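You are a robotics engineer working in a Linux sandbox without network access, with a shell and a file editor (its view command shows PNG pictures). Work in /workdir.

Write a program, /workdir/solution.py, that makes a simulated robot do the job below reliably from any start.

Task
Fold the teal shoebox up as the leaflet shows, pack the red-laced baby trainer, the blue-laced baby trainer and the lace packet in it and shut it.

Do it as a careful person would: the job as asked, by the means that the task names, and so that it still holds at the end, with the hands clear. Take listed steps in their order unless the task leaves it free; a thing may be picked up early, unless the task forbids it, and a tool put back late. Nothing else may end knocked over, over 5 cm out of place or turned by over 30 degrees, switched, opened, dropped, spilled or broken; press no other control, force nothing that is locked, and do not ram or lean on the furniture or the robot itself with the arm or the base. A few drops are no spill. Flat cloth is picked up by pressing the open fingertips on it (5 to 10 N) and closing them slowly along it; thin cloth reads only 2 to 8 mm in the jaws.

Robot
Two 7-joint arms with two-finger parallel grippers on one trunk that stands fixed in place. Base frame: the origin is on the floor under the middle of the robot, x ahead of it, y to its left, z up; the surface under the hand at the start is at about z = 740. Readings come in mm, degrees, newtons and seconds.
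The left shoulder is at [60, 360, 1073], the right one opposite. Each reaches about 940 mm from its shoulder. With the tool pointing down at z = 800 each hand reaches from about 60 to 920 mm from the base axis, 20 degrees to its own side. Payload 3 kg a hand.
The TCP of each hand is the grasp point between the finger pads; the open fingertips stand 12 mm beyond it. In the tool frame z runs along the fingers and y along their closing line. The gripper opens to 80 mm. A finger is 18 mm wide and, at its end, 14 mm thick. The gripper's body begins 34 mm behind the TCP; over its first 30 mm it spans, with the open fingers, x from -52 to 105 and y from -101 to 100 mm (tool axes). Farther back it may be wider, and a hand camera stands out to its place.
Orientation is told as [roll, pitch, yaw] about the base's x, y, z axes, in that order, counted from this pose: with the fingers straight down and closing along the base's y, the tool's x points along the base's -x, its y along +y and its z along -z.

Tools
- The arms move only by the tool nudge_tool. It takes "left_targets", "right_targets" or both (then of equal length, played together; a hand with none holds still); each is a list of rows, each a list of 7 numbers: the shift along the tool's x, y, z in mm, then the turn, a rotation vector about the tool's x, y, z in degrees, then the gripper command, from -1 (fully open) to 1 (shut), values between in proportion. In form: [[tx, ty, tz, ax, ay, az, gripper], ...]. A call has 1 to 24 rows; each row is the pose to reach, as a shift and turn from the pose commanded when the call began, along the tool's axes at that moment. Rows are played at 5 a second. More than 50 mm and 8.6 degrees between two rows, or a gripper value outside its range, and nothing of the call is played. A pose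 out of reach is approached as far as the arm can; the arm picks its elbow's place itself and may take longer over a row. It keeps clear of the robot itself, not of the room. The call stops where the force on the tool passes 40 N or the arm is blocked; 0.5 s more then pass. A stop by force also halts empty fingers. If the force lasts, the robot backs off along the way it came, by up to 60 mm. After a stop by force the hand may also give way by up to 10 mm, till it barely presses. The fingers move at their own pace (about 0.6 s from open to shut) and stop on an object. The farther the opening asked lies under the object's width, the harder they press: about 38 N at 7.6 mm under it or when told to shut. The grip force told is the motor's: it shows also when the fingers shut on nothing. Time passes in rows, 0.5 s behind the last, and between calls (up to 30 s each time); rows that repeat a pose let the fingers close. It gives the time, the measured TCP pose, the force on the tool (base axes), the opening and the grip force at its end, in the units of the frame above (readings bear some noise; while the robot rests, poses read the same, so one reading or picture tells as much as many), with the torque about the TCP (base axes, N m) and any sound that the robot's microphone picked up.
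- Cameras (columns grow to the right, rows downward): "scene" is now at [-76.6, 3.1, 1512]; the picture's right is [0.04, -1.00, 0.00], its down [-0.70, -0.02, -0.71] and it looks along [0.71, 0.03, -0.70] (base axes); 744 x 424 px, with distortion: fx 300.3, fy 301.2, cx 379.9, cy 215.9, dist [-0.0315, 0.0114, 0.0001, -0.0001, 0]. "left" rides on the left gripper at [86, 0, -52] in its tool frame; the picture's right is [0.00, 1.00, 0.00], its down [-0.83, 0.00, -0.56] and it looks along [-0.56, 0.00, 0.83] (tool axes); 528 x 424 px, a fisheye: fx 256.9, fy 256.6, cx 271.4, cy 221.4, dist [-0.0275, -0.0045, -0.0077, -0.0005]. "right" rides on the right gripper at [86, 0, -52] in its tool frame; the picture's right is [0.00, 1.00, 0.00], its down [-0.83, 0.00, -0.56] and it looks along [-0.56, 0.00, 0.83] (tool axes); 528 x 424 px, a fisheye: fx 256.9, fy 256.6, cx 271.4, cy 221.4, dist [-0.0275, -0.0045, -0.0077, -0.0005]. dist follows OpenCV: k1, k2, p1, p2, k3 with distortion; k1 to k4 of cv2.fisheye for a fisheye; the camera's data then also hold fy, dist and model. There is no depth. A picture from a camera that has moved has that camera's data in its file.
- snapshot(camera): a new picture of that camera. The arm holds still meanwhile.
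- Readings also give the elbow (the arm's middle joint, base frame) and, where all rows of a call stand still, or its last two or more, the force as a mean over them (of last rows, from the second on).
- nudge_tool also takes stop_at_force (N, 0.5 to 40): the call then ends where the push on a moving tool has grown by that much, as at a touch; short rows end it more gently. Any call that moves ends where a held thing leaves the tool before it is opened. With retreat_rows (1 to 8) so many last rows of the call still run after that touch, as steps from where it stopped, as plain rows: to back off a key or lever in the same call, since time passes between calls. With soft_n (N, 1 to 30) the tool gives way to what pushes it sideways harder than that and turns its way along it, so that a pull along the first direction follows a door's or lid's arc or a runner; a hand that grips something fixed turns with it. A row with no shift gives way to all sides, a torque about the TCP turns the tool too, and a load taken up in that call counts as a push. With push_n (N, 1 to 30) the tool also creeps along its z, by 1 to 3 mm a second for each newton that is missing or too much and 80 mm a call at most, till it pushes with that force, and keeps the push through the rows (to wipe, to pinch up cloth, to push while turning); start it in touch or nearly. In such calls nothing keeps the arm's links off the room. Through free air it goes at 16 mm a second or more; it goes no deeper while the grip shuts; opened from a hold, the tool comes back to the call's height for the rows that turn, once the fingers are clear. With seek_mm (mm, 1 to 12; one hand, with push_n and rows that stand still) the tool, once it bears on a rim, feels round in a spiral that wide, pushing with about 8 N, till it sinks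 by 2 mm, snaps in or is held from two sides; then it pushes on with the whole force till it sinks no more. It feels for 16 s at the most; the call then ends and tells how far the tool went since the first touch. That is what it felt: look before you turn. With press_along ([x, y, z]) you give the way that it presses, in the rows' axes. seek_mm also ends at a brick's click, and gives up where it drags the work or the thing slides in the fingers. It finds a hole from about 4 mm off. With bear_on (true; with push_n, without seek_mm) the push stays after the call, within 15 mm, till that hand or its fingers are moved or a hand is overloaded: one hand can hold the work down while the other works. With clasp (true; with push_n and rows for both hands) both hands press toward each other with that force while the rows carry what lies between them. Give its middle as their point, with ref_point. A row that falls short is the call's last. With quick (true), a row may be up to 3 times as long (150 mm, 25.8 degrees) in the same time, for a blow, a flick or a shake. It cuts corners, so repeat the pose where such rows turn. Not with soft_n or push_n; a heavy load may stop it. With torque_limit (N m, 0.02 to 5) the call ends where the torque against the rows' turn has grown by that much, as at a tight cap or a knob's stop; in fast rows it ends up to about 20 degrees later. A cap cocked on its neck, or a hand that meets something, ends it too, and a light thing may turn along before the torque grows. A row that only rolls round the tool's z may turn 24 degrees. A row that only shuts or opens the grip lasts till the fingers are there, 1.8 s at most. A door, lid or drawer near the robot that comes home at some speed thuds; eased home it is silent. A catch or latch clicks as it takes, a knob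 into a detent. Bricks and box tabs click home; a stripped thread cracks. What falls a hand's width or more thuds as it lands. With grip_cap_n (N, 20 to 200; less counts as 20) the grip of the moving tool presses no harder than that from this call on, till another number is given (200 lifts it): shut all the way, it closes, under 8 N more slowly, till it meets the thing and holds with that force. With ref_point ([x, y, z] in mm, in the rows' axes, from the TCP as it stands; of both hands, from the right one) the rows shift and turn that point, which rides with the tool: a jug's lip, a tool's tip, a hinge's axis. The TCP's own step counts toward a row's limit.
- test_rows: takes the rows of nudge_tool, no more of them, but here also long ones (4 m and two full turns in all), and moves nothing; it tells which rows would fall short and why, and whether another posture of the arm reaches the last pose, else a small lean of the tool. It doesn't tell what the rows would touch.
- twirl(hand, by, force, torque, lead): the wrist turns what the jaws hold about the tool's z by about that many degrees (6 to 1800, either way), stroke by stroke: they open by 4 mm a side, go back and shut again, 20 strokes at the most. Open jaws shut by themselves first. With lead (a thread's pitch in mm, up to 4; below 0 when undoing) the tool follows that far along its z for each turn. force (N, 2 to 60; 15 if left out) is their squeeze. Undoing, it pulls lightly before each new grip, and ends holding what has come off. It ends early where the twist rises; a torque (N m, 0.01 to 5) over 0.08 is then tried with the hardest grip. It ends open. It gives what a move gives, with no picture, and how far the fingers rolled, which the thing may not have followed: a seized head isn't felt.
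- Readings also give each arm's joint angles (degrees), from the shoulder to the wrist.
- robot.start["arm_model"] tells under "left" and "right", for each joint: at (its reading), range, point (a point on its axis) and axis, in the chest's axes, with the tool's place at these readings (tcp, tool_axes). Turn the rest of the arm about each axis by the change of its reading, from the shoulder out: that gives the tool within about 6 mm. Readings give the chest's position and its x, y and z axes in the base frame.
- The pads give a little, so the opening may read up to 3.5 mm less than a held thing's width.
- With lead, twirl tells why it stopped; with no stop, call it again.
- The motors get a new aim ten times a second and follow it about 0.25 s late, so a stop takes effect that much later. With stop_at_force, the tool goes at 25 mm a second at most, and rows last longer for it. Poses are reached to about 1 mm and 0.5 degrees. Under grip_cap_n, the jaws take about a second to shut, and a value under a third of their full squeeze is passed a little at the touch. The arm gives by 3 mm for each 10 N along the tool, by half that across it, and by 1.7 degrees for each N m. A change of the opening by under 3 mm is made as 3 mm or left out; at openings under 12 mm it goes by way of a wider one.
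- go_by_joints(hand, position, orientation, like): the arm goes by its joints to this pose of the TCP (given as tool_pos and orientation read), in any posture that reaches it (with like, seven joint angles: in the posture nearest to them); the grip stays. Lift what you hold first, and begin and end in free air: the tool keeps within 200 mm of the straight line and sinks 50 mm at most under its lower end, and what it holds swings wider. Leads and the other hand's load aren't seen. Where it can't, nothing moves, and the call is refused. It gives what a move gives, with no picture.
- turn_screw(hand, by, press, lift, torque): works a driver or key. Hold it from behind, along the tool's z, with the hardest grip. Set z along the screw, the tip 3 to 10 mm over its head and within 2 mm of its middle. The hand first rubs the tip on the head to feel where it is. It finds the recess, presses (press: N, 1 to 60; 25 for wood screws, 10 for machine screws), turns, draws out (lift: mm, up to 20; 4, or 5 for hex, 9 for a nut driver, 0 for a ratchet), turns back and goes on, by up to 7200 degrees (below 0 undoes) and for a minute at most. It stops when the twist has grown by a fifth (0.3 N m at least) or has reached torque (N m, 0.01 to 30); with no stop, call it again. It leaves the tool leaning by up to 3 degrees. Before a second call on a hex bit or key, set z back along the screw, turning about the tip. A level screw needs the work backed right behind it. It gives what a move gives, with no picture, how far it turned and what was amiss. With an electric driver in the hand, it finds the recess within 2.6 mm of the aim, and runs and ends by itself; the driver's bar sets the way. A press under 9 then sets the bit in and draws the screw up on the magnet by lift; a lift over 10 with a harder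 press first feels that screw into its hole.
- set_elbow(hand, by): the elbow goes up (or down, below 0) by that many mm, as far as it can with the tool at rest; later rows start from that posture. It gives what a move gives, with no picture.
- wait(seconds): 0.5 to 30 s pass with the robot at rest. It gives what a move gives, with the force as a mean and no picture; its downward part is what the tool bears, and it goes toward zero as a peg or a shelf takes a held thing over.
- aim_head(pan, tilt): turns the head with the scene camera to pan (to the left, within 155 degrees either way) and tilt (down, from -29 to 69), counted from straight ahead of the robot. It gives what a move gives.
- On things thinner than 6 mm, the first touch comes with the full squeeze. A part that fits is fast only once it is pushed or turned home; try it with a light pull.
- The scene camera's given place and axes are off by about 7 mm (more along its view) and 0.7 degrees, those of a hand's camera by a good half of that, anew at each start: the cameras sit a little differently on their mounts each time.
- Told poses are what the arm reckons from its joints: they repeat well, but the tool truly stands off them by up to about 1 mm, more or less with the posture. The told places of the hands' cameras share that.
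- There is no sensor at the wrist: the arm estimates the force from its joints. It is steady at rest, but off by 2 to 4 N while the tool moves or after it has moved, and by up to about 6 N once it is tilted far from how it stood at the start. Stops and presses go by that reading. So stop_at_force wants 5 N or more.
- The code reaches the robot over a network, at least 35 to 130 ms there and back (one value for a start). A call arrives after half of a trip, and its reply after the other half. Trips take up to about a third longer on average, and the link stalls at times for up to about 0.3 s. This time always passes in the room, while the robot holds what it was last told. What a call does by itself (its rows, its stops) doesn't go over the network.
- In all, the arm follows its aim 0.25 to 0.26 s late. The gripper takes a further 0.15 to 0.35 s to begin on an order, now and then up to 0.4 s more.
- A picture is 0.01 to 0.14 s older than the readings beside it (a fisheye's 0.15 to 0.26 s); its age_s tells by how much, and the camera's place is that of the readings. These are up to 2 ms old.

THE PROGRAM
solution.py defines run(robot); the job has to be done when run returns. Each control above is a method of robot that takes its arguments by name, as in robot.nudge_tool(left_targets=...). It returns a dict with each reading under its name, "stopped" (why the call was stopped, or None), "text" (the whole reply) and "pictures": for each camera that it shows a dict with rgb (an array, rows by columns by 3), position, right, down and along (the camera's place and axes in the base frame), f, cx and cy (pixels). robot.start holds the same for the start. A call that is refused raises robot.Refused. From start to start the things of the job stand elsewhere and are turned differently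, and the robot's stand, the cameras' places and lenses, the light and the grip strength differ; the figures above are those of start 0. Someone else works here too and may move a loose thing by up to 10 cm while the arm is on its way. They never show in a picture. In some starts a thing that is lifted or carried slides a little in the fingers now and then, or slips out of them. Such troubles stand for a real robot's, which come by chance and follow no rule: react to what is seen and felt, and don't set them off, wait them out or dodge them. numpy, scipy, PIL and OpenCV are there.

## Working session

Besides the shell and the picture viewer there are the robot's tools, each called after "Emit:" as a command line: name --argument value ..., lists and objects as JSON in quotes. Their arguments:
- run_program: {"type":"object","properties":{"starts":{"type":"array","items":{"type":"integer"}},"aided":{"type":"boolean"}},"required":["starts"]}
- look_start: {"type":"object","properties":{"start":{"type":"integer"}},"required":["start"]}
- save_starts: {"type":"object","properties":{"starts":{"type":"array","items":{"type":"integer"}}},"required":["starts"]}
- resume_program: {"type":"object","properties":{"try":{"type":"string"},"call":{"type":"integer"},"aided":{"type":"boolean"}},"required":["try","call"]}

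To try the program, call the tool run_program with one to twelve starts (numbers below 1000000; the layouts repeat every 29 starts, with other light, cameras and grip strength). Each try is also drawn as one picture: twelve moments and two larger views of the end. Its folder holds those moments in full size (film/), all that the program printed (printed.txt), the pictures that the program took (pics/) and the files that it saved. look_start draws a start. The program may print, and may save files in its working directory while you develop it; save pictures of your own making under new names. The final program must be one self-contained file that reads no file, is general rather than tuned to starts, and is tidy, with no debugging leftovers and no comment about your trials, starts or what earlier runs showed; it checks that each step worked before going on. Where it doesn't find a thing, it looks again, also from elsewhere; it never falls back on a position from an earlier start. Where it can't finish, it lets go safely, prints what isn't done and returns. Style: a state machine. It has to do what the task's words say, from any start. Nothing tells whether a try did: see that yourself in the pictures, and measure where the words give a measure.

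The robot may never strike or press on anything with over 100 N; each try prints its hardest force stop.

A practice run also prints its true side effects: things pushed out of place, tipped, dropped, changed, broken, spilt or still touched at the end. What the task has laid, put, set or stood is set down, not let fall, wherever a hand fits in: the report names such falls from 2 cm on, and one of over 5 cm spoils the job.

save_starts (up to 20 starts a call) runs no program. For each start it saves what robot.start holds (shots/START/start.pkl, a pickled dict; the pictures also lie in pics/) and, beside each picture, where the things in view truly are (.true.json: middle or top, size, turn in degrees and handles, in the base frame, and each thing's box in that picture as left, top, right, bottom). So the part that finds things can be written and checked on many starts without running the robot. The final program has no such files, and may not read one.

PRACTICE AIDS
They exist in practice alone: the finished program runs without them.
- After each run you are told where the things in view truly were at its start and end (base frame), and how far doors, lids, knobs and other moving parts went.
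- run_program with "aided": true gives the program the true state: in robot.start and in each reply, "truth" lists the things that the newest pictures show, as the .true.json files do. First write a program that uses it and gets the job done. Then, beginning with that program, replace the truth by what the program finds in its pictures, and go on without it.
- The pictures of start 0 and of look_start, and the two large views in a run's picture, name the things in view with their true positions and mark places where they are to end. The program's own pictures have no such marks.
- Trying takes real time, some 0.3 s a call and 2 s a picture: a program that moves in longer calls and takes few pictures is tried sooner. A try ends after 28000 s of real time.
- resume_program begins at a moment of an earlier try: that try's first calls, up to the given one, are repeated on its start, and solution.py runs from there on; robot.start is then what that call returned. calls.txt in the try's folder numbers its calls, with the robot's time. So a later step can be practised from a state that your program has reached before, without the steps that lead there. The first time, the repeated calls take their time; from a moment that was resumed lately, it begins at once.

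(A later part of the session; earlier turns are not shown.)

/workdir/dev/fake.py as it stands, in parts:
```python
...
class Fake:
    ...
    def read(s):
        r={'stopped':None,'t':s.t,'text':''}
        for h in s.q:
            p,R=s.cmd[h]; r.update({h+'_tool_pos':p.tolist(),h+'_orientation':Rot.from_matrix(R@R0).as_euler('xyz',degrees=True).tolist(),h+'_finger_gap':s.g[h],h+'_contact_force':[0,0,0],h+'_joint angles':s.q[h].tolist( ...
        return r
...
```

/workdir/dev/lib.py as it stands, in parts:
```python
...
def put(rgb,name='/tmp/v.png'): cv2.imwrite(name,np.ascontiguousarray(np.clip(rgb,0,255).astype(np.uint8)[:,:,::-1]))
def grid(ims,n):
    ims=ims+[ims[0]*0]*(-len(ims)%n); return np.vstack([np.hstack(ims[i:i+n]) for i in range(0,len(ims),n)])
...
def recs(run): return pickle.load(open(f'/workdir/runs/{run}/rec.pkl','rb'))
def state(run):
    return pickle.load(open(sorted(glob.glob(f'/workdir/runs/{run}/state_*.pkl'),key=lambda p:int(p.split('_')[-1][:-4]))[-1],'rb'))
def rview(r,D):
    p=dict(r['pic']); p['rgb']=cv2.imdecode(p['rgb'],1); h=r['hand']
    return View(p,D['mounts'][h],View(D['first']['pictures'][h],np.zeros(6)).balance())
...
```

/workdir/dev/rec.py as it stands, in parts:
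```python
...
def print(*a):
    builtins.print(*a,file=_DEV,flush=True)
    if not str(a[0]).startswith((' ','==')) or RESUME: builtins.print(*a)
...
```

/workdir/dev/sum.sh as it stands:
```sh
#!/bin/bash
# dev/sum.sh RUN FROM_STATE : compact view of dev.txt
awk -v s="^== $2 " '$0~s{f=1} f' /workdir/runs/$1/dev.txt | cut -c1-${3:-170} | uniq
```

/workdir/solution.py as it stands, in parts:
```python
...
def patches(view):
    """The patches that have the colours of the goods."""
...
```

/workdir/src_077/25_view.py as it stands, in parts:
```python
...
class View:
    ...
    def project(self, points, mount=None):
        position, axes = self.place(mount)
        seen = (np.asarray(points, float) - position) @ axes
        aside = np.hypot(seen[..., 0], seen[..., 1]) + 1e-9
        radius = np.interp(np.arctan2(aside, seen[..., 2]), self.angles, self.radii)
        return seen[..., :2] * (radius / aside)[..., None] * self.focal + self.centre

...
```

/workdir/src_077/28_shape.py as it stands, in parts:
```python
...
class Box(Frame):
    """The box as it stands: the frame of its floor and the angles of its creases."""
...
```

Emit:
run_program --starts '[37,38,40,42,43,45,47]' --aided true

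```text
start 37: the program ran to its end; ended at 804 s after 451 calls; force stops 0; side effects: none; picture: runs/083_start37/film.png
truly, at the start (base frame, mm): teal shoebox middle [541.0, 43.0, 747.0], turned -90.0 degrees; red-laced baby trainer middle [655.0, 284.0, 766.0], turned -127.0 degrees; teal shoebox inside top [545.0, 43.0, 748.0], turned -90.0 degrees; blue-laced baby trainer middle [715.0, -229.0, 766.0], turned -158.0 degrees; lace packet middle [492.0, -322.0, 755.0], turned -6.0 degrees; teal shoebox right inner wall middle [542.0, -133.0, 747.0], turned to -0.0 degrees (shut 90.0, open 0.0); teal shoebox right wall top middle [541.0, -102.0, 747.0], turned to -0.0 degrees (shut 90.0, open 0.0); teal shoebox right outer wall middle [541.0, -71.0, 747.0], turned to 0.0 degrees (shut 90.0, open 0.0); teal shoebox right front ear middle [458.0, -65.0, 747.0], turned to -0.0 degrees (shut 90.0, open 0.0); teal shoebox left inner wall middle [540.0, 219.0, 747.0], turned to -0.0 degrees (shut 90.0, open 0.0); teal shoebox left wall top middle [540.0, 188.0, 747.0], turned to -0.0 degrees (shut 90.0, open 0.0); teal shoebox right back ear middle [624.0, -65.0, 747.0], turned to 0.0 degrees (shut 90.0, open 0.0); teal shoebox left back ear middle [623.0, 151.0, 747.0], turned to 0.0 degrees (shut 90.0, open 0.0); teal shoebox left outer wall middle [540.0, 157.0, 747.0], turned to 0.0 degrees (shut 90.0, open 0.0); teal shoebox left lid wing middle [710.0, 143.0, 747.0], turned to 0.0 degrees (shut 90.0, open 0.0); teal shoebox left front ear middle [457.0, 151.0, 747.0], turned to -0.0 degrees (shut 90.0, open 0.0)
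truly, at the end (base frame, mm): teal shoebox right wall top middle [517.0, -129.0, 804.0], turned to 86.9 degrees (shut 90.0, open 0.0); teal shoebox left wall top middle [511.0, 38.0, 804.0], turned to 87.9 degrees (shut 90.0, open 0.0); teal shoebox right lid wing middle [516.0, -122.0, 781.0], turned to 92.5 degrees (shut 90.0, open 0.0); teal shoebox left lid wing middle [511.0, 29.0, 781.0], turned to 97.1 degrees (shut 90.0, open 0.0); teal shoebox right outer wall middle [517.0, -131.0, 776.0], turned to 89.5 degrees (shut 90.0, open 0.0); teal shoebox right inner wall middle [517.0, -126.0, 776.0], turned to 92.3 degrees (shut 90.0, open 0.0); teal shoebox left outer wall middle [511.0, 41.0, 776.0], turned to 89.6 degrees (shut 90.0, open 0.0); teal shoebox left inner wall middle [511.0, 36.0, 776.0], turned to 92.0 degrees (shut 90.0, open 0.0); teal shoebox lid middle [514.0, -45.0, 802.0], turned to 91.1 degrees (shut 90.0, open 0.0); teal shoebox front wall middle [458.0, -47.0, 775.0], turned to 89.3 degrees (shut 90.0, open 0.0); packing kit board middle [616.0, 44.0, 743.0], turned -90.0 degrees
truly, parts that move: teal shoebox right inner wall turns from 90 (shut) to 0 (open) degrees: -0 at the start, -0 to 101.7 on the way, 92.3 at the end; teal shoebox right wall top turns from 90 (shut) to 0 (open) degrees: -0 at the start, -0.1 to 90 on the way, 86.9 at the end; teal shoebox right outer wall turns from 90 (shut) to 0 (open) degrees: 0 at the start, -1.8 to 90.6 on the way, 89.5 at the end; teal shoebox right front ear turns from 90 (shut) to 0 (open) degrees: -0 at the start, -0 to 172 on the way, 89.5 at the end; teal shoebox left inner wall turns from 90 (shut) to 0 (open) degrees: -0 at the start, -0 to 105.8 on the way, 92 at the end; teal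 shoebox left wall top turns from 90 (shut) to 0 (open) degrees: -0 at the start, -0.1 to 103.4 on the way, 87.9 at the end; teal shoebox right back ear turns from 90 (shut) to 0 (open) degrees: 0 at the start, -29.3 to 164 on the way, 89.5 at the end; teal shoebox left back ear turns from 90 (shut) to 0 (open) degrees: 0 at the start, -29.3 to 161.9 on the way, 89.5 at the end
The box is folded, packed and shut.

start 38: the program ran to its end; ended at 810 s after 461 calls; force stops 1, the hardest at 40 N; side effects: none; picture: runs/083_start38/film.png
truly, at the start (base frame, mm): teal shoebox middle [580.0, -10.0, 747.0], turned -90.0 degrees; red-laced baby trainer middle [766.0, 187.0, 766.0], turned 71.0 degrees; teal shoebox inside top [584.0, -10.0, 748.0], turned -90.0 degrees; blue-laced baby trainer middle [777.0, -222.0, 766.0], turned -25.0 degrees; lace packet middle [591.0, -251.0, 755.0], turned -64.0 degrees; teal shoebox left inner wall middle [580.0, 165.0, 747.0], turned to -0.0 degrees (shut 90.0, open 0.0); teal shoebox left wall top middle [580.0, 135.0, 747.0], turned to -0.0 degrees (shut 90.0, open 0.0); teal shoebox left back ear middle [663.0, 98.0, 747.0], turned to 0.0 degrees (shut 90.0, open 0.0); teal shoebox left outer wall middle [580.0, 104.0, 747.0], turned to 0.0 degrees (shut 90.0, open 0.0); teal shoebox left lid wing middle [750.0, 88.0, 747.0], turned to 0.0 degrees (shut 90.0, open 0.0); teal shoebox left front ear middle [497.0, 98.0, 747.0], turned to -0.0 degrees (shut 90.0, open 0.0); teal shoebox right inner wall middle [580.0, -186.0, 747.0], turned to -0.0 degrees (shut 90.0, open 0.0); teal shoebox right front ear middle [497.0, -118.0, 747.0], turned to -0.0 degrees (shut 90.0, open 0.0); teal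 shoebox right wall top middle [580.0, -156.0, 747.0], turned to -0.0 degrees (shut 90.0, open 0.0); teal shoebox back wall middle [665.0, -10.0, 747.0], turned to -0.0 degrees (shut 90.0, open 0.0); teal shoebox right outer wall middle [580.0, -125.0, 747.0], turned to 0.0 degrees (shut 90.0, open 0.0)
truly, at the end (base frame, mm): teal shoebox right wall top middle [554.0, -60.0, 804.0], turned to 88.2 degrees (shut 90.0, open 0.0); teal shoebox left wall top middle [546.0, 107.0, 804.0], turned to 87.7 degrees (shut 90.0, open 0.0); teal shoebox right lid wing middle [553.0, -53.0, 781.0], turned to 91.6 degrees (shut 90.0, open 0.0); teal shoebox left lid wing middle [546.0, 97.0, 781.0], turned to 99.4 degrees (shut 90.0, open 0.0); teal shoebox right outer wall middle [554.0, -63.0, 776.0], turned to 89.5 degrees (shut 90.0, open 0.0); teal shoebox left outer wall middle [546.0, 109.0, 776.0], turned to 89.6 degrees (shut 90.0, open 0.0); teal shoebox right inner wall middle [554.0, -58.0, 776.0], turned to 91.2 degrees (shut 90.0, open 0.0); teal shoebox left inner wall middle [546.0, 105.0, 776.0], turned to 92.3 degrees (shut 90.0, open 0.0); teal shoebox lid middle [551.0, 23.0, 802.0], turned to 91.4 degrees (shut 90.0, open 0.0); teal shoebox front wall middle [494.0, 21.0, 775.0], turned to 89.4 degrees (shut 90.0, open 0.0); teal shoebox back wall middle [606.0, 26.0, 776.0], turned to 90.7 degrees (shut 90.0, open 0.0); packing kit board middle [656.0, -10.0, 743.0], turned -90.0 degrees
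truly, parts that move: teal shoebox left inner wall turns from 90 (shut) to 0 (open) degrees: -0 at the start, -0 to 95.1 on the way, 92.3 at the end; teal shoebox left wall top turns from 90 (shut) to 0 (open) degrees: -0 at the start, -0.1 to 103.5 on the way, 87.7 at the end; teal shoebox left back ear turns from 90 (shut) to 0 (open) degrees: 0 at the start, -30.8 to 165.1 on the way, 89.5 at the end; teal shoebox left outer wall turns from 90 (shut) to 0 (open) degrees: 0 at the start, -1.9 to 90.5 on the way, 89.6 at the end; teal shoebox left lid wing turns from 90 (shut) to 0 (open) degrees: 0 at the start, -0.1 to 172 on the way, 99.4 at the end; teal shoebox left front ear turns from 90 (shut) to 0 (open) degrees: -0 at the start, -0 to 172 on the way, 89.5 at the end; teal shoebox right inner wall turns from 90 (shut) to 0 (open) degrees: -0 at the start, -0 to 105.6 on the way, 91.2 at the end; teal shoebox right front ear turns from 90 (shut) to 0 (open) degrees: -0 at the start, -0 to 172 on the way, 89.5 at the end
A push on the wall ends early: the arm was stopped: stopped in row 1 (right hand): the force on the tool passed its limit at 40 N (the readings are from after the stop); the commanded pose is now the measured one.
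Trying to pack the red-laced trainer: the thing has slipped out of the fingers.
The box is folded, packed and shut.

start 40: the program ran to its end; ended at 742 s after 441 calls; force stops 0; side effects: none; picture: runs/083_start40/film.png
truly, at the start (base frame, mm): teal shoebox middle [588.0, 28.0, 747.0], turned -89.0 degrees; red-laced baby trainer middle [724.0, 322.0, 766.0], turned -53.0 degrees; teal shoebox inside top [592.0, 28.0, 748.0], turned -89.0 degrees; blue-laced baby trainer middle [721.0, -190.0, 766.0], turned -171.0 degrees; lace packet middle [624.0, -347.0, 755.0], turned 113.0 degrees; teal shoebox left inner wall middle [585.0, 203.0, 747.0], turned to -0.0 degrees (shut 90.0, open 0.0); teal shoebox left wall top middle [586.0, 173.0, 747.0], turned to -0.0 degrees (shut 90.0, open 0.0); teal shoebox left outer wall middle [586.0, 142.0, 747.0], turned to 0.0 degrees (shut 90.0, open 0.0); teal shoebox left front ear middle [503.0, 134.0, 747.0], turned to -0.0 degrees (shut 90.0, open 0.0); teal shoebox left back ear middle [669.0, 137.0, 747.0], turned to 0.0 degrees (shut 90.0, open 0.0); teal shoebox right inner wall middle [590.0, -148.0, 747.0], turned to -0.0 degrees (shut 90.0, open 0.0); teal shoebox front wall middle [504.0, 26.0, 747.0], turned to 0.0 degrees (shut 90.0, open 0.0); teal shoebox right wall top middle [590.0, -118.0, 747.0], turned to -0.0 degrees (shut 90.0, open 0.0); teal shoebox left lid wing middle [756.0, 129.0, 747.0], turned to 0.0 degrees (shut 90.0, open 0.0); teal shoebox back wall middle [672.0, 29.0, 747.0], turned to -0.0 degrees (shut 90.0, open 0.0); packing kit board middle [663.0, 29.0, 743.0], turned -89.0 degrees
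truly, at the end (base frame, mm): teal shoebox right wall top middle [534.0, -89.0, 804.0], turned to 87.3 degrees (shut 90.0, open 0.0); teal shoebox left wall top middle [524.0, 78.0, 804.0], turned to 89.1 degrees (shut 90.0, open 0.0); teal shoebox right lid wing middle [533.0, -82.0, 781.0], turned to 92.2 degrees (shut 90.0, open 0.0); teal shoebox left lid wing middle [524.0, 68.0, 781.0], turned to 100.3 degrees (shut 90.0, open 0.0); teal shoebox right outer wall middle [534.0, -92.0, 776.0], turned to 89.5 degrees (shut 90.0, open 0.0); teal shoebox right inner wall middle [534.0, -87.0, 776.0], turned to 92.0 degrees (shut 90.0, open 0.0); teal shoebox left outer wall middle [524.0, 80.0, 776.0], turned to 89.6 degrees (shut 90.0, open 0.0); teal shoebox left inner wall middle [524.0, 75.0, 776.0], turned to 91.1 degrees (shut 90.0, open 0.0); teal shoebox lid middle [529.0, -6.0, 802.0], turned to 91.2 degrees (shut 90.0, open 0.0); teal shoebox front wall middle [473.0, -9.0, 775.0], turned to 89.4 degrees (shut 90.0, open 0.0); packing kit board middle [664.0, 29.0, 743.0], turned -89.0 degrees
truly, parts that move: teal shoebox left inner wall turns from 90 (shut) to 0 (open) degrees: -0 at the start, -0 to 95.8 on the way, 91.1 at the end; teal shoebox left wall top turns from 90 (shut) to 0 (open) degrees: -0 at the start, -0.1 to 103.8 on the way, 89.1 at the end; teal shoebox left outer wall turns from 90 (shut) to 0 (open) degrees: 0 at the start, -3.2 to 90.5 on the way, 89.6 at the end; teal shoebox left front ear turns from 90 (shut) to 0 (open) degrees: -0 at the start, -0 to 172 on the way, 89.5 at the end; teal shoebox left back ear turns from 90 (shut) to 0 (open) degrees: 0 at the start, -29 to 161.9 on the way, 89.5 at the end; teal shoebox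 right inner wall turns from 90 (shut) to 0 (open) degrees: -0 at the start, -0 to 107.2 on the way, 92 at the end; teal shoebox front wall turns from 90 (shut) to 0 (open) degrees: 0 at the start, 0 to 125.8 on the way, 89.4 at the end; teal shoebox right wall top turns from 90 (shut) to 0 (open) degrees: -0 at the start, -0.2 to 87.3 on the way, 87.3 at the end
The box is folded, packed and shut.

start 42: the program ran to its end; ended at 805 s after 438 calls; force stops 0; side effects: none; picture: runs/083_start42/film.png
truly, at the start (base frame, mm): teal shoebox middle [585.0, 25.0, 747.0], turned -90.0 degrees; red-laced baby trainer middle [769.0, 258.0, 766.0], turned 121.0 degrees; teal shoebox inside top [589.0, 25.0, 748.0], turned -90.0 degrees; blue-laced baby trainer middle [721.0, -239.0, 766.0], turned 5.0 degrees; lace packet middle [545.0, -328.0, 755.0], turned 105.0 degrees; teal shoebox left wall top middle [585.0, 170.0, 747.0], turned to -0.0 degrees (shut 90.0, open 0.0); teal shoebox left outer wall middle [585.0, 139.0, 747.0], turned to 0.0 degrees (shut 90.0, open 0.0); teal shoebox left inner wall middle [585.0, 201.0, 747.0], turned to -0.0 degrees (shut 90.0, open 0.0); teal shoebox left back ear middle [668.0, 133.0, 747.0], turned to 0.0 degrees (shut 90.0, open 0.0); teal shoebox right inner wall middle [585.0, -151.0, 747.0], turned to -0.0 degrees (shut 90.0, open 0.0); teal shoebox right wall top middle [585.0, -120.0, 747.0], turned to -0.0 degrees (shut 90.0, open 0.0); teal shoebox left front ear middle [502.0, 133.0, 747.0], turned to -0.0 degrees (shut 90.0, open 0.0); teal shoebox left lid wing middle [755.0, 124.0, 747.0], turned to 0.0 degrees (shut 90.0, open 0.0); teal shoebox back wall middle [670.0, 25.0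, 747.0], turned to -0.0 degrees (shut 90.0, open 0.0); packing kit board middle [660.0, 25.0, 743.0], turned -90.0 degrees; teal shoebox right outer wall middle [585.0, -89.0, 747.0], turned to 0.0 degrees (shut 90.0, open 0.0)
truly, at the end (base frame, mm): teal shoebox right wall top middle [560.0, -90.0, 804.0], turned to 88.1 degrees (shut 90.0, open 0.0); teal shoebox left wall top middle [550.0, 77.0, 804.0], turned to 88.6 degrees (shut 90.0, open 0.0); teal shoebox right lid wing middle [559.0, -84.0, 781.0], turned to 89.7 degrees (shut 90.0, open 0.0); teal shoebox left lid wing middle [550.0, 68.0, 781.0], turned to 97.1 degrees (shut 90.0, open 0.0); teal shoebox right outer wall middle [560.0, -93.0, 776.0], turned to 89.5 degrees (shut 90.0, open 0.0); teal shoebox right inner wall middle [560.0, -87.0, 776.0], turned to 91.2 degrees (shut 90.0, open 0.0); teal shoebox left outer wall middle [550.0, 79.0, 776.0], turned to 89.6 degrees (shut 90.0, open 0.0); teal shoebox left inner wall middle [550.0, 74.0, 776.0], turned to 91.6 degrees (shut 90.0, open 0.0); teal shoebox lid middle [555.0, -7.0, 802.0], turned to 91.3 degrees (shut 90.0, open 0.0); teal shoebox front wall middle [499.0, -10.0, 775.0], turned to 89.4 degrees (shut 90.0, open 0.0); packing kit board middle [661.0, 25.0, 743.0], turned -90.0 degrees
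truly, parts that move: teal shoebox left wall top turns from 90 (shut) to 0 (open) degrees: -0 at the start, -0.1 to 103.7 on the way, 88.6 at the end; teal shoebox left outer wall turns from 90 (shut) to 0 (open) degrees: 0 at the start, -3.3 to 90.4 on the way, 89.6 at the end; teal shoebox left inner wall turns from 90 (shut) to 0 (open) degrees: -0 at the start, -0 to 95.6 on the way, 91.6 at the end; teal shoebox left back ear turns from 90 (shut) to 0 (open) degrees: 0 at the start, -30.7 to 161 on the way, 89.5 at the end; teal shoebox right inner wall turns from 90 (shut) to 0 (open) degrees: -0 at the start, -0 to 98 on the way, 91.2 at the end; teal shoebox right wall top turns from 90 (shut) to 0 (open) degrees: -0 at the start, -0.1 to 99 on the way, 88.1 at the end; teal shoebox left front ear turns from 90 (shut) to 0 (open) degrees: -0 at the start, -0 to 172 on the way, 89.5 at the end; teal shoebox left lid wing turns from 90 (shut) to 0 (open) degrees: 0 at the start, 0 to 172 on the way, 97.1 at the end
Trying to pack the blue-laced trainer: the blue-laced trainer does not lie in its place.
The box is folded, packed and shut.

start 43: the program ran to its end; ended at 757 s after 427 calls; force stops 0; side effects: none; picture: runs/083_start43/film.png
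truly, at the start (base frame, mm): teal shoebox middle [534.0, -9.0, 747.0], turned -90.0 degrees; red-laced baby trainer middle [749.0, 172.0, 766.0], turned -87.0 degrees; teal shoebox inside top [538.0, -9.0, 748.0], turned -90.0 degrees; blue-laced baby trainer middle [724.0, -235.0, 766.0], turned 25.0 degrees; lace packet middle [465.0, -259.0, 755.0], turned 115.0 degrees; teal shoebox left inner wall middle [533.0, 166.0, 747.0], turned to -0.0 degrees (shut 90.0, open 0.0); teal shoebox left wall top middle [533.0, 136.0, 747.0], turned to -0.0 degrees (shut 90.0, open 0.0); teal shoebox left outer wall middle [533.0, 105.0, 747.0], turned to 0.0 degrees (shut 90.0, open 0.0); teal shoebox left back ear middle [616.0, 99.0, 747.0], turned to 0.0 degrees (shut 90.0, open 0.0); teal shoebox left front ear middle [450.0, 98.0, 747.0], turned to -0.0 degrees (shut 90.0, open 0.0); teal shoebox right inner wall middle [534.0, -185.0, 747.0], turned to -0.0 degrees (shut 90.0, open 0.0); teal shoebox left lid wing middle [703.0, 90.0, 747.0], turned to 0.0 degrees (shut 90.0, open 0.0); teal shoebox right wall top middle [534.0, -155.0, 747.0], turned to -0.0 degrees (shut 90.0, open 0.0); teal shoebox right outer wall middle [534.0, -124.0, 747.0], turned to 0.0 degrees (shut 90.0, open 0.0); teal shoebox right front ear middle [451.0, -118.0, 747.0], turned to -0.0 degrees (shut 90.0, open 0.0); teal shoebox back wall middle [618.0, -9.0, 747.0], turned to -0.0 degrees (shut 90.0, open 0.0)
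truly, at the end (base frame, mm): teal shoebox left wall top middle [500.0, 112.0, 804.0], turned to 88.2 degrees (shut 90.0, open 0.0); teal shoebox right wall top middle [506.0, -56.0, 804.0], turned to 87.9 degrees (shut 90.0, open 0.0); teal shoebox right lid wing middle [505.0, -49.0, 781.0], turned to 92.6 degrees (shut 90.0, open 0.0); teal shoebox left lid wing middle [500.0, 102.0, 781.0], turned to 99.2 degrees (shut 90.0, open 0.0); teal shoebox left outer wall middle [500.0, 114.0, 776.0], turned to 89.6 degrees (shut 90.0, open 0.0); teal shoebox right outer wall middle [506.0, -58.0, 776.0], turned to 89.5 degrees (shut 90.0, open 0.0); teal shoebox left inner wall middle [500.0, 109.0, 776.0], turned to 92.0 degrees (shut 90.0, open 0.0); teal shoebox right inner wall middle [506.0, -53.0, 776.0], turned to 91.4 degrees (shut 90.0, open 0.0); teal shoebox lid middle [503.0, 28.0, 802.0], turned to 91.2 degrees (shut 90.0, open 0.0); teal shoebox front wall middle [447.0, 26.0, 775.0], turned to 89.4 degrees (shut 90.0, open 0.0); packing kit board middle [609.0, -9.0, 743.0], turned -90.0 degrees
truly, parts that move: teal shoebox left inner wall turns from 90 (shut) to 0 (open) degrees: -0 at the start, -0 to 102.7 on the way, 92 at the end; teal shoebox left wall top turns from 90 (shut) to 0 (open) degrees: -0 at the start, -0.1 to 103.6 on the way, 88.2 at the end; teal shoebox left outer wall turns from 90 (shut) to 0 (open) degrees: 0 at the start, -2.2 to 90.5 on the way, 89.6 at the end; teal shoebox left back ear turns from 90 (shut) to 0 (open) degrees: 0 at the start, -30.8 to 165.3 on the way, 89.5 at the end; teal shoebox left front ear turns from 90 (shut) to 0 (open) degrees: -0 at the start, -0 to 172 on the way, 89.5 at the end; teal shoebox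 right inner wall turns from 90 (shut) to 0 (open) degrees: -0 at the start, -0 to 105.1 on the way, 91.4 at the end; teal shoebox left lid wing turns from 90 (shut) to 0 (open) degrees: 0 at the start, 0 to 172 on the way, 99.2 at the end; teal shoebox right wall top turns from 90 (shut) to 0 (open) degrees: -0 at the start, -0.1 to 87.9 on the way, 87.9 at the end
The box is folded, packed and shut.

start 45: the program ran to its end; ended at 760 s after 435 calls; force stops 0; side effects: none; picture: runs/083_start45/film.png
truly, at the start (base frame, mm): teal shoebox middle [587.0, 24.0, 747.0], turned -103.0 degrees; red-laced baby trainer middle [775.0, 270.0, 766.0], turned 122.0 degrees; teal shoebox inside top [591.0, 23.0, 748.0], turned -103.0 degrees; blue-laced baby trainer middle [742.0, -293.0, 766.0], turned 157.0 degrees; lace packet middle [598.0, -260.0, 755.0], turned -52.0 degrees; teal shoebox right inner wall middle [547.0, -147.0, 747.0], turned to -0.0 degrees (shut 90.0, open 0.0); teal shoebox left inner wall middle [628.0, 195.0, 747.0], turned to -0.0 degrees (shut 90.0, open 0.0); teal shoebox left wall top middle [621.0, 165.0, 747.0], turned to -0.0 degrees (shut 90.0, open 0.0); teal shoebox right wall top middle [554.0, -117.0, 747.0], turned to -0.0 degrees (shut 90.0, open 0.0); teal shoebox left outer wall middle [614.0, 135.0, 747.0], turned to 0.0 degrees (shut 90.0, open 0.0); teal shoebox left front ear middle [532.0, 148.0, 747.0], turned to -0.0 degrees (shut 90.0, open 0.0); teal shoebox right outer wall middle [561.0, -87.0, 747.0], turned to 0.0 degrees (shut 90.0, open 0.0); teal shoebox right front ear middle [482.0, -62.0, 747.0], turned to -0.0 degrees (shut 90.0, open 0.0); teal shoebox left back ear middle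 [693.0, 110.0, 747.0], turned to 0.0 degrees (shut 90.0, open 0.0); teal shoebox right back ear middle [643.0, -100.0, 747.0], turned to 0.0 degrees (shut 90.0, open 0.0); teal shoebox left lid wing middle [775.0, 81.0, 747.0], turned to 0.0 degrees (shut 90.0, open 0.0)
truly, at the end (base frame, mm): teal shoebox left wall top middle [558.0, 109.0, 804.0], turned to 88.5 degrees (shut 90.0, open 0.0); teal shoebox right wall top middle [562.0, -58.0, 804.0], turned to 88.8 degrees (shut 90.0, open 0.0); teal shoebox right lid wing middle [561.0, -51.0, 781.0], turned to 92.5 degrees (shut 90.0, open 0.0); teal shoebox left outer wall middle [558.0, 112.0, 776.0], turned to 89.6 degrees (shut 90.0, open 0.0); teal shoebox right outer wall middle [562.0, -61.0, 776.0], turned to 89.5 degrees (shut 90.0, open 0.0); teal shoebox left inner wall middle [558.0, 107.0, 776.0], turned to 91.7 degrees (shut 90.0, open 0.0); teal shoebox right inner wall middle [562.0, -55.0, 776.0], turned to 90.5 degrees (shut 90.0, open 0.0); teal shoebox lid middle [560.0, 26.0, 802.0], turned to 91.1 degrees (shut 90.0, open 0.0); teal shoebox front wall middle [504.0, 24.0, 775.0], turned to 89.4 degrees (shut 90.0, open 0.0); packing kit board middle [668.0, -11.0, 743.0], turned -90.0 degrees
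truly, parts that move: teal shoebox right inner wall turns from 90 (shut) to 0 (open) degrees: -0 at the start, -0 to 104.3 on the way, 90.5 at the end; teal shoebox left inner wall turns from 90 (shut) to 0 (open) degrees: -0 at the start, -0 to 105.6 on the way, 91.7 at the end; teal shoebox left wall top turns from 90 (shut) to 0 (open) degrees: -0 at the start, -0.1 to 103.3 on the way, 88.5 at the end; teal shoebox right wall top turns from 90 (shut) to 0 (open) degrees: -0 at the start, -0.1 to 92.9 on the way, 88.8 at the end; teal shoebox left outer wall turns from 90 (shut) to 0 (open) degrees: 0 at the start, -3 to 90.5 on the way, 89.6 at the end; teal shoebox left front ear turns from 90 (shut) to 0 (open) degrees: -0 at the start, -0 to 172 on the way, 89.5 at the end; teal shoebox right outer wall turns from 90 (shut) to 0 (open) degrees: 0 at the start, -2.8 to 90.6 on the way, 89.5 at the end; teal shoebox right front ear turns from 90 (shut) to 0 (open) degrees: -0 at the start, -0 to 172 on the way, 89.5 at the end
The box is folded, packed and shut.

start 47: the program ran to its end; ended at 770 s after 479 calls; force stops 0; side effects: none; picture: runs/083_start47/film.png
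truly, at the start (base frame, mm): teal shoebox middle [626.0, -30.0, 747.0], turned -13.0 degrees; red-laced baby trainer middle [652.0, 300.0, 766.0], turned -90.0 degrees; teal shoebox inside top [627.0, -26.0, 748.0], turned -13.0 degrees; blue-laced baby trainer middle [739.0, -270.0, 766.0], turned -166.0 degrees; lace packet middle [631.0, -324.0, 755.0], turned 162.0 degrees; teal shoebox left lid wing middle [568.0, 158.0, 747.0], turned to 0.0 degrees (shut 90.0, open 0.0); teal shoebox left back ear middle [540.0, 75.0, 747.0], turned to 0.0 degrees (shut 90.0, open 0.0); teal shoebox lid middle [664.0, 134.0, 747.0], turned to 0.0 degrees (shut 90.0, open 0.0); teal shoebox back wall middle [645.0, 52.0, 747.0], turned to -0.0 degrees (shut 90.0, open 0.0); teal shoebox left front ear middle [502.0, -86.0, 747.0], turned to -0.0 degrees (shut 90.0, open 0.0); teal shoebox front wall middle [607.0, -112.0, 747.0], turned to 0.0 degrees (shut 90.0, open 0.0); teal shoebox left outer wall middle [514.0, -4.0, 747.0], turned to 0.0 degrees (shut 90.0, open 0.0); packing kit board middle [608.0, 1.0, 743.0], turned -90.0 degrees; teal shoebox left wall top middle [484.0, 3.0, 747.0], turned to -0.0 degrees (shut 90.0, open 0.0); teal shoebox tuck flap middle [683.0, 212.0, 747.0], turned to 0.0 degrees (shut 90.0, open 0.0); teal shoebox left inner wall middle [455.0, 10.0, 747.0], turned to -0.0 degrees (shut 90.0, open 0.0)
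truly, at the end (base frame, mm): teal shoebox middle [494.0, -22.0, 747.0], turned -94.0 degrees; red-laced baby trainer middle [496.0, 2.0, 768.0], turned -89.0 degrees; teal shoebox inside top [498.0, -22.0, 748.0], turned -94.0 degrees; blue-laced baby trainer middle [494.0, -54.0, 768.0], turned -98.0 degrees; lace packet middle [631.0, -324.0, 755.0], turned 162.0 degrees; teal shoebox right lid wing middle [542.0, -124.0, 861.0], turned to 1.4 degrees (shut 90.0, open 0.0); teal shoebox tuck flap middle [547.0, -25.0, 939.0], turned to 1.6 degrees (shut 90.0, open 0.0); teal shoebox left lid wing middle [555.0, 74.0, 861.0], turned to 0.0 degrees (shut 90.0, open 0.0); teal shoebox lid middle [549.0, -25.0, 859.0], turned to 2.0 degrees (shut 90.0, open 0.0); teal shoebox right wall top middle [489.0, -105.0, 804.0], turned to 88.4 degrees (shut 90.0, open 0.0); teal shoebox left wall top middle [499.0, 62.0, 804.0], turned to 88.0 degrees (shut 90.0, open 0.0); teal shoebox right outer wall middle [489.0, -107.0, 776.0], turned to 89.6 degrees (shut 90.0, open 0.0); teal shoebox right inner wall middle [489.0, -103.0, 776.0], turned to 91.8 degrees (shut 90.0, open 0.0); teal shoebox left outer wall middle [500.0, 64.0, 776.0], turned to 89.5 degrees (shut 90.0, open 0.0); teal shoebox left inner wall middle [499.0, 59.0, 776.0], turned to 91.5 degrees (shut 90.0, open 0.0); teal shoebox back wall middle [550.0, -25.0, 776.0], turned to 89.4 degrees (shut 90.0, open 0.0)
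truly, parts that move: teal shoebox left lid wing turns from 90 (shut) to 0 (open) degrees: 0 at the start, 0 to 0 on the way, 0 at the end; teal shoebox left back ear turns from 90 (shut) to 0 (open) degrees: 0 at the start, -29.7 to 163.2 on the way, 89.5 at the end; teal shoebox lid turns from 90 (shut) to 0 (open) degrees: 0 at the start, 0 to 12.3 on the way, 2 at the end; teal shoebox back wall turns from 90 (shut) to 0 (open) degrees: -0 at the start, -0.1 to 154.8 on the way, 89.4 at the end; teal shoebox left front ear turns from 90 (shut) to 0 (open) degrees: -0 at the start, -0 to 172 on the way, 89.5 at the end; teal shoebox front wall turns from 90 (shut) to 0 (open) degrees: 0 at the start, 0 to 126.5 on the way, 90.3 at the end; teal shoebox left outer wall turns from 90 (shut) to 0 (open) degrees: 0 at the start, -2.6 to 90.4 on the way, 89.5 at the end; teal shoebox left wall top turns from 90 (shut) to 0 (open) degrees: -0 at the start, -0.1 to 103.8 on the way, 88 at the end
Trying to pack the blue-laced trainer: the blue-laced trainer does not lie in its place.
Trying to pack the blue-laced trainer: the blue-laced trainer is not to be seen.
Trying to pack the blue-laced trainer: the blue-laced trainer is not to be seen.
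Trying to pack the blue-laced trainer: the blue-laced trainer is not to be seen.
Trying to pack the blue-laced trainer: the blue-laced trainer is not to be seen.
Not done: pack the blue-laced trainer; make room between the trainers; pack the lace packet; fold the wings in; shut the lid.
```

```bash
cd /workdir; cp -r src src_083; dev/sum.sh 083_start47 7 150 | head -48; echo; dev/sum.sh 083_start42 8 150 | grep -v good | head -24
```

```text
== 7 pack the red-laced trainer call 255 t464  
  at_box red- None ([-343, 159, 20], 1, 0)
  good 261 red- [653. 301.] -92 0 m0.5 ('err', [-0.1, -0.7], -2, 0)
  good 261 lace [ 632. -324.] 162 0 m0.7 ('err', [0.6, 0.6], 0, 0)
  good 261 blue [ 740. -270.] -164 0 m0.5 ('err', [0.5, 0.1], 2, 0)
  good 265 red- [652. 301.] -92 0 m0.9 ('err', [0.1, -0.3], -2, 0)
  good 267 red- [652. 301.] -91 0 m0.9 ('err', [0.4, 0.5], -1, 0)
  held 274 mid 20.6 sag -0.4 tilt -0.9 bias [-1.0, -13.0] gap 24.0 ('true', [0.4, 21.5, -9.4], 0)
  held 276 mid 20.2 sag 0.4 tilt 0.1 bias [-1.0, -13.0] gap 24.0 ('true', [0.1, 21.3, -9.1], 0)
  held 278 mid 20.5 sag -0.1 tilt -0.6 bias [-1.0, -13.0] gap 24.0 ('true', [0.2, 22.0, -9.0], 0)
  box 287 [490. -39.] -91.3 ('err', [1.4, 0.6], -0.3) m0.031 back=90 lid=2/2 tuck=1/2
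  at_box red- [[-35, -33, 26], [-34, 32, 13]] ([-33, 1, 22], 3, 0)
== 8 pack the blue-laced trainer call 288 t508  
  at_box blue None ([225, 255, 20], -75, 0)
  good 294 blue [ 740. -270.] -163 0 m0.5 ('err', [0.3, -0.2], 3, 0)
  good 294 lace [ 632. -324.] 162 0 m0.8 ('err', [0.6, 0.6], 0, 0)
  good 294 red- [491.  -0.] -95 0 m1.5 ('err', [5.7, 1.1], -7, 0)
  good 298 blue [ 740. -270.] -164 0 m0.7 ('err', [0.5, 0.0], 2, 0)
  good 300 blue [ 741. -269.] -164 0 m0.9 ('err', [0.9, 0.6], 2, 0)
  held 307 mid 20.2 sag 0.2 tilt 0.2 bias [-1.0, -14.0] gap 24.3 ('true', [0.3, 21.4, -8.6], 1)
  held 309 mid 20.1 sag 0.6 tilt 0.4 bias [-1.0, -14.0] gap 24.3 ('true', [0.6, 21.1, -8.6], 1)
  held 311 mid 20.6 sag -0.4 tilt -0.9 bias [-1.0, -14.0] gap 24.3 ('true', [0.1, 21.3, -8.6], 1)
   TEXT 312 stopped in row 13 (right hand): the force on the tool changed by as much as was asked; the commanded pose now 
  box 320 [492. -40.] -90.1 ('err', [1.4, 1.1], -0.1) m0.052 back=90 lid=1/2 tuck=1/2
  at_box blue None ([35, 2, 22], -4, 0)
  TROUBLE at 320 ('l', [-141.0, -2.0, 265.0], [1.0, 1.0, 1.0], 79.9, [27, -4, 4, 132, 0, 51, -59]) ('r', [139.0, -1.0, 266.0], [1.0, 1.0, -0.0], 79.9,
Trying to pack the blue-laced trainer: the blue-laced trainer does not lie in its place.
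  box 322 [492. -40.] -90.1 ('err', [1.4, 1.2], -0.1) m0.050 back=90 lid=2/2 tuck=1/2
== 8 pack the blue-laced trainer call 323 t556  
  at_box blue [[19, -36, 3], [16, 36, -17]] ([35, 2, 22], -4, 0)
   TEXT 327 stopped in row 5 (right hand): the force on the tool changed by as much as was asked; the commanded pose now l
  box 336 [495. -19.] -94.2 ('err', [1.0, 0.6], -0.2) m0.042 back=91 lid=1/2 tuck=1/2
  good 342 lace [ 632. -324.] -18 0 m0.7 ('err', [-1.0, -0.4], 0, 0)
  good 348 red- [497.   6.] -92 0 m0.9 ('err', [1.5, -1.5], -2, 0)
  good 348 blue [495. -51.] -99 0 m1.0 ('err', [3.2, -0.7], -1, 0)
  good 348 lace [ 632. -324.] 163 0 m0.8 ('err', [1.3, 0.0], 1, 0)
  good 354 lace [ 626. -325.] -11 -90 m1.7 ('err', [4.9, 1.7], 7, 0)
  good 360 lace [ 631. -324.] -19 0 m0.9 ('err', [0.0, -0.1], -1, 0)
  good 360 None [453. -16.] 151 0 m3.3 
  TROUBLE at 360 ('l', [-225.0, 78.0, 265.0], [-1.0, 2.0, 0.0], 79.9, [10, 5, 7, 122, -1, 54, -133]) ('r', [173.0, 107.0, 265.0], [1.0, -2.0, -0.0], 7
Trying to pack the blue-laced trainer: the blue-laced trainer is not to be seen.
  box 366 [495. -20.] -94.1 ('err', [0.6, 0.4], -0.1) m0.050 back=90 lid=2/2 tuck=1/2
== 8 pack the blue-laced trainer call 367 t618  
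  at_box blue [[4, -35, 27], [5, 31, 6]] ([34, 2, 22], -4, 0)
   TEXT 371 stopped in row 5 (right hand): the force on the tool changed by as much as was asked; the commanded pose now l
  box 380 [495. -21.] -93.9 ('err', [1.0, 1.0], 0.1) m0.046 back=90 lid=2/2 tuck=1/2
  good 386 lace [ 632. -324.] 162 0 m0.8 ('err', [1.2, 0.7], 0, 0)
  good 392 red- [497.   4.] -92 0 m0.8 ('err', [2.5, -1.9], -3, 0)

== 8 pack the blue-laced trainer call 309 t576  
  at_box blue None ([197, 181, 20], 96, 0)
  box 324 [546.   1.] -90.4 ('err', [1.6, 0.5], -0.4) m0.026 back=91 lid=2/3 tuck=9/10
  held 337 mid 19.9 sag 0.1 tilt 0.8 bias [-1.0, -15.0] gap 23.5 ('true', [-0.8, 21.7, -7.8], 1)
  held 339 mid 19.8 sag -0.1 tilt 1.0 bias [-1.0, -15.0] gap 23.5 ('true', [-0.5, 21.5, -8.1], 1)
  held 341 mid 19.8 sag 0.1 tilt 1.0 bias [-1.0, -15.0] gap 23.5 ('true', [-0.2, 21.1, -8.0], 1)
  box 350 [547.  -0.] -89.4 ('err', [1.0, 0.9], -0.4) m0.038 back=91 lid=2/3 tuck=9/10
  at_box blue [[19, -37, 4], [14, 36, -17]] ([33, 2, 22], -3, 0)
  TROUBLE at 350 ('l', [-140.0, -0.0, 265.0], [1.0, -1.0, 1.0], 80.0, [26, 2, -2, 126, 0, 53, -66]) ('r', [139.0, -3.0, 264.0], [0.0, 0.0, 0.0], 80.0,
Trying to pack the blue-laced trainer: the blue-laced trainer does not lie in its place.
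  box 352 [547.  -0.] -89.4 ('err', [1.0, 0.9], -0.4) m0.039 back=91 lid=2/3 tuck=9/10
== 8 pack the blue-laced trainer call 353 t645  
  at_box blue [[34, -35, 26], [32, 32, 12]] ([33, 2, 22], -3, 0)
== 9 make room between the trainers call 354 t646  
  box 366 [547.  -0.] -89.4 ('err', [1.3, 0.7], -0.4) m0.043 back=91 lid=2/3 tuck=9/10
  at_box red- [[-46, -35, 28], [-44, 32, 16]] ([-47, 1, 22], 1, 0)
  at_box blue [[49, -33, 34], [45, 35, 18]] ([50, 2, 22], 4, 0)
== 10 pack the lace packet call 367 t675  
  at_box lace None ([328, -5, 9], -166, 0)
  held 385 mid 20.2 sag 1.1 tilt -0.9 bias [-0.0, -0.0] gap 28.7 ('true', [0.5, 20.1, -12.3], 0)
  held 387 mid 19.8 sag 0.5 tilt 0.8 bias [-0.0, -0.0] gap 28.7 ('true', [-0.1, 20.1, -13.0], 0)
  held 389 mid 19.8 sag 0.1 tilt 0.9 bias [-0.0, -0.0] gap 28.7 ('true', [-0.4, 20.0, -12.5], 0)
  box 398 [548.  -0.] -89.4 ('err', [1.6, 0.7], -0.4) m0.044 back=91 lid=2/3 tuck=9/10
  at_box lace [[4, -23, 12], [3, 29, 12]] ([4, 3, 11], -180, 0)
```

```bash
cd /workdir && for s in 37 38 40 42 43 45; do echo "-- $s"; grep at_box runs/083_start$s/dev.txt | grep -v None | uniq | cut -c9-100 | awk '{k=$1; if(!(k in a)){a[k]=1; print} else l[k]=$0} END{for(k in l) print "   last", l[k]}'; done
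```

```text
-- 37
 red- [[-35, -35, 26], [-33, 31, 13]] ([-34, 1, 22], 2, 0)
 blue [[35, -36, 26], [34, 31, 13]] ([34, 0, 22], -2, 0)
 lace [[2, -25, 15], [1, 27, 13]] ([2, 1, 11], 0, 0)
   last  red- [[-45, -36, 28], [-42, 32, 16]] ([-46, 1, 22], 0, 0)
   last  blue [[49, -36, 34], [46, 34, 18]] ([51, 2, 22], 3, 0)
-- 38
 red- [[-36, -34, 24], [-35, 32, 13]] ([-36, -1, 22], 3, 0)
 blue [[35, -36, 26], [35, 32, 12]] ([35, 0, 22], -3, 0)
 lace [[4, -19, 13], [4, 32, 12]] ([4, 5, 11], 0, 0)
   last  red- [[-45, -36, 28], [-42, 32, 16]] ([-46, 0, 22], 0, 0)
   last  blue [[49, -34, 34], [45, 35, 18]] ([50, 0, 22], 4, 0)
-- 40
 red- [[-34, -35, 27], [-33, 31, 13]] ([-33, 1, 22], 3, 0)
 blue [[38, -35, 29], [33, 32, 13]] ([35, 1, 22], 0, 0)
 lace [[3, -27, 16], [2, 25, 16]] ([2, 0, 11], -180, 0)
   last  red- [[-49, -34, 29], [-41, 33, 16]] ([-46, 2, 22], -7, 0)
   last  blue [[50, -34, 37], [43, 35, 18]] ([50, 3, 22], 7, 0)
-- 42
 red- [[-35, -35, 25], [-34, 31, 12]] ([-33, 0, 22], 3, 0)
 blue [[19, -37, 4], [14, 36, -17]] ([33, 2, 22], -3, 0)
 lace [[4, -23, 12], [3, 29, 12]] ([4, 3, 11], -180, 0)
   last  red- [[-46, -35, 28], [-44, 32, 16]] ([-47, 1, 22], 1, 0)
   last  blue [[49, -33, 34], [45, 35, 18]] ([50, 2, 22], 4, 0)
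-- 43
 red- [[-34, -34, 26], [-33, 32, 13]] ([-35, 1, 22], 3, 0)
 blue [[35, -36, 26], [35, 32, 13]] ([35, 1, 22], -2, 0)
 lace [[4, -21, 14], [2, 30, 12]] ([3, 4, 11], 180, 0)
   last  red- [[-47, -35, 29], [-41, 33, 15]] ([-46, 1, 22], -3, 0)
   last  blue [[48, -35, 35], [45, 34, 18]] ([51, 1, 22], 6, 0)
-- 45
 red- [[-33, -34, 26], [-33, 31, 13]] ([-35, 1, 22], 4, 0)
 blue [[38, -35, 25], [37, 33, 14]] ([35, 2, 22], -2, 0)
 lace [[3, -21, 14], [1, 30, 12]] ([1, 4, 11], 0, 0)
   last  red- [[-44, -34, 28], [-41, 33, 16]] ([-46, 1, 22], 0, 0)
   last  blue [[49, -34, 34], [46, 35, 19]] ([52, 2, 22], 4, 0)
```

```bash
cd /workdir && cat > /tmp/a.py <<'E'
exec(open('/workdir/dev/lib.py').read())
ims=[]
for run,ns in (('083_start47',(319,320,321,322)),('083_start42',(349,350))):
    D=state(run)
    for r in recs(run):
        if r['n'] in ns:
            v=rview(r,D); P=patches(v)
            print(run,r['n'],[(p.name and p.name[:4],len(p.pixels),p.pixels.mean(0).round().tolist(),int((v.red&p.area).sum()),int((v.blue&p.area).sum())) for p in P])
            im=np.clip(v.rgb*1.3,0,255).astype(np.uint8); m=im.copy(); m[v.yellow]=(255,255,0); m[v.red]=(255,0,0); m[v.blue]=(0,0,255)
            c=v.project(Box(*D['box'])((0,0,20))).astype(int); s=np.s_[max(0,c[1]-60):c[1]+60,c[0]-60:c[0]+60]
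            ims.append(np.vstack([cv2.resize(x[s],(240,240),interpolation=cv2.INTER_NEAREST) for x in (im,m)]))
put(grid(ims,6))
E
python3 /tmp/a.py
```

```text
083_start47 319 [('red-', 2598, [269.0, 233.0], 95, 77), (None, 845, [198.0, 328.0], 0, 0), (None, 397, [19.0, 293.0], 0, 0), (None, 163, [33.0, 272.0], 0, 0), (None, 136, [206.0, 396.0], 0, 0), (None, 135, [191.0, 353.0], 0, 0), (None, 131, [16.0, 242.0], 0, 0), ('lace', 979, [183.0, 288.0], 975, 0)]
083_start47 320 [('blue', 1254, [270.0, 211.0], 0, 111), ('red-', 1230, [274.0, 249.0], 60, 0), ('lace', 1646, [156.0, 38.0], 1646, 0), ('lace', 630, [519.0, 269.0], 615, 0)]
083_start47 321 [('blue', 2651, [269.0, 233.0], 81, 102), (None, 514, [208.0, 333.0], 0, 0), (None, 406, [19.0, 293.0], 0, 0), (None, 232, [189.0, 352.0], 0, 0), (None, 161, [34.0, 272.0], 0, 0), (None, 157, [191.0, 315.0], 0, 0), (None, 137, [206.0, 396.0], 0, 0), (None, 105, [17.0, 242.0], 0, 0), ('lace', 982, [183.0, 288.0], 976, 0)]
083_start47 322 [('blue', 1253, [270.0, 211.0], 0, 109), ('red-', 1231, [274.0, 249.0], 65, 0), ('lace', 1649, [156.0, 38.0], 1649, 0), ('lace', 630, [519.0, 269.0], 620, 0)]
083_start42 349 [('blue', 2582, [272.0, 229.0], 121, 192), (None, 320, [19.0, 293.0], 0, 0), (None, 112, [207.0, 344.0], 0, 0), ('lace', 476, [195.0, 293.0], 476, 0), ('lace', 432, [273.0, 337.0], 432, 0), ('lace', 185, [17.0, 260.0], 153, 0)]
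083_start42 350 [('blue', 1419, [267.0, 215.0], 0, 132), ('red-', 1336, [271.0, 253.0], 69, 0), ('lace', 370, [522.0, 266.0], 370, 0), ('lace', 339, [251.0, 3.0], 339, 0)]
```

View /tmp/v.png

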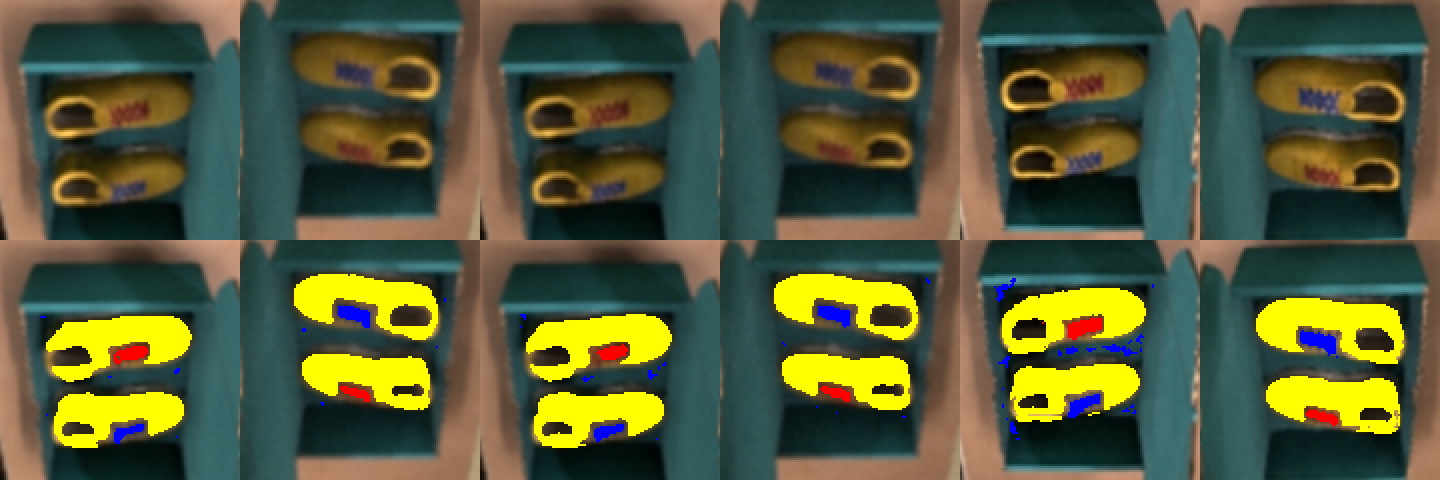

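```bash
cd /workdir && cat > /tmp/a.py <<'E'
exec(open('/workdir/dev/lib.py').read())
ims=[]
for run,ns in (('083_start47',(319,)),('083_start42',(349,))):
    D=state(run)
    for r in recs(run):
        if r['n'] in ns:
            v=rview(r,D)
            im=np.clip(v.rgb*1.3,0,255).astype(np.uint8); m=im.copy(); m[v.yellow]=(255,255,0); m[v.red]=(255,0,0); m[v.blue]=(0,0,255)
            ims+=[im,m]
put(grid(ims,2))
E
python3 /tmp/a.py
```

```text
(no output)
```

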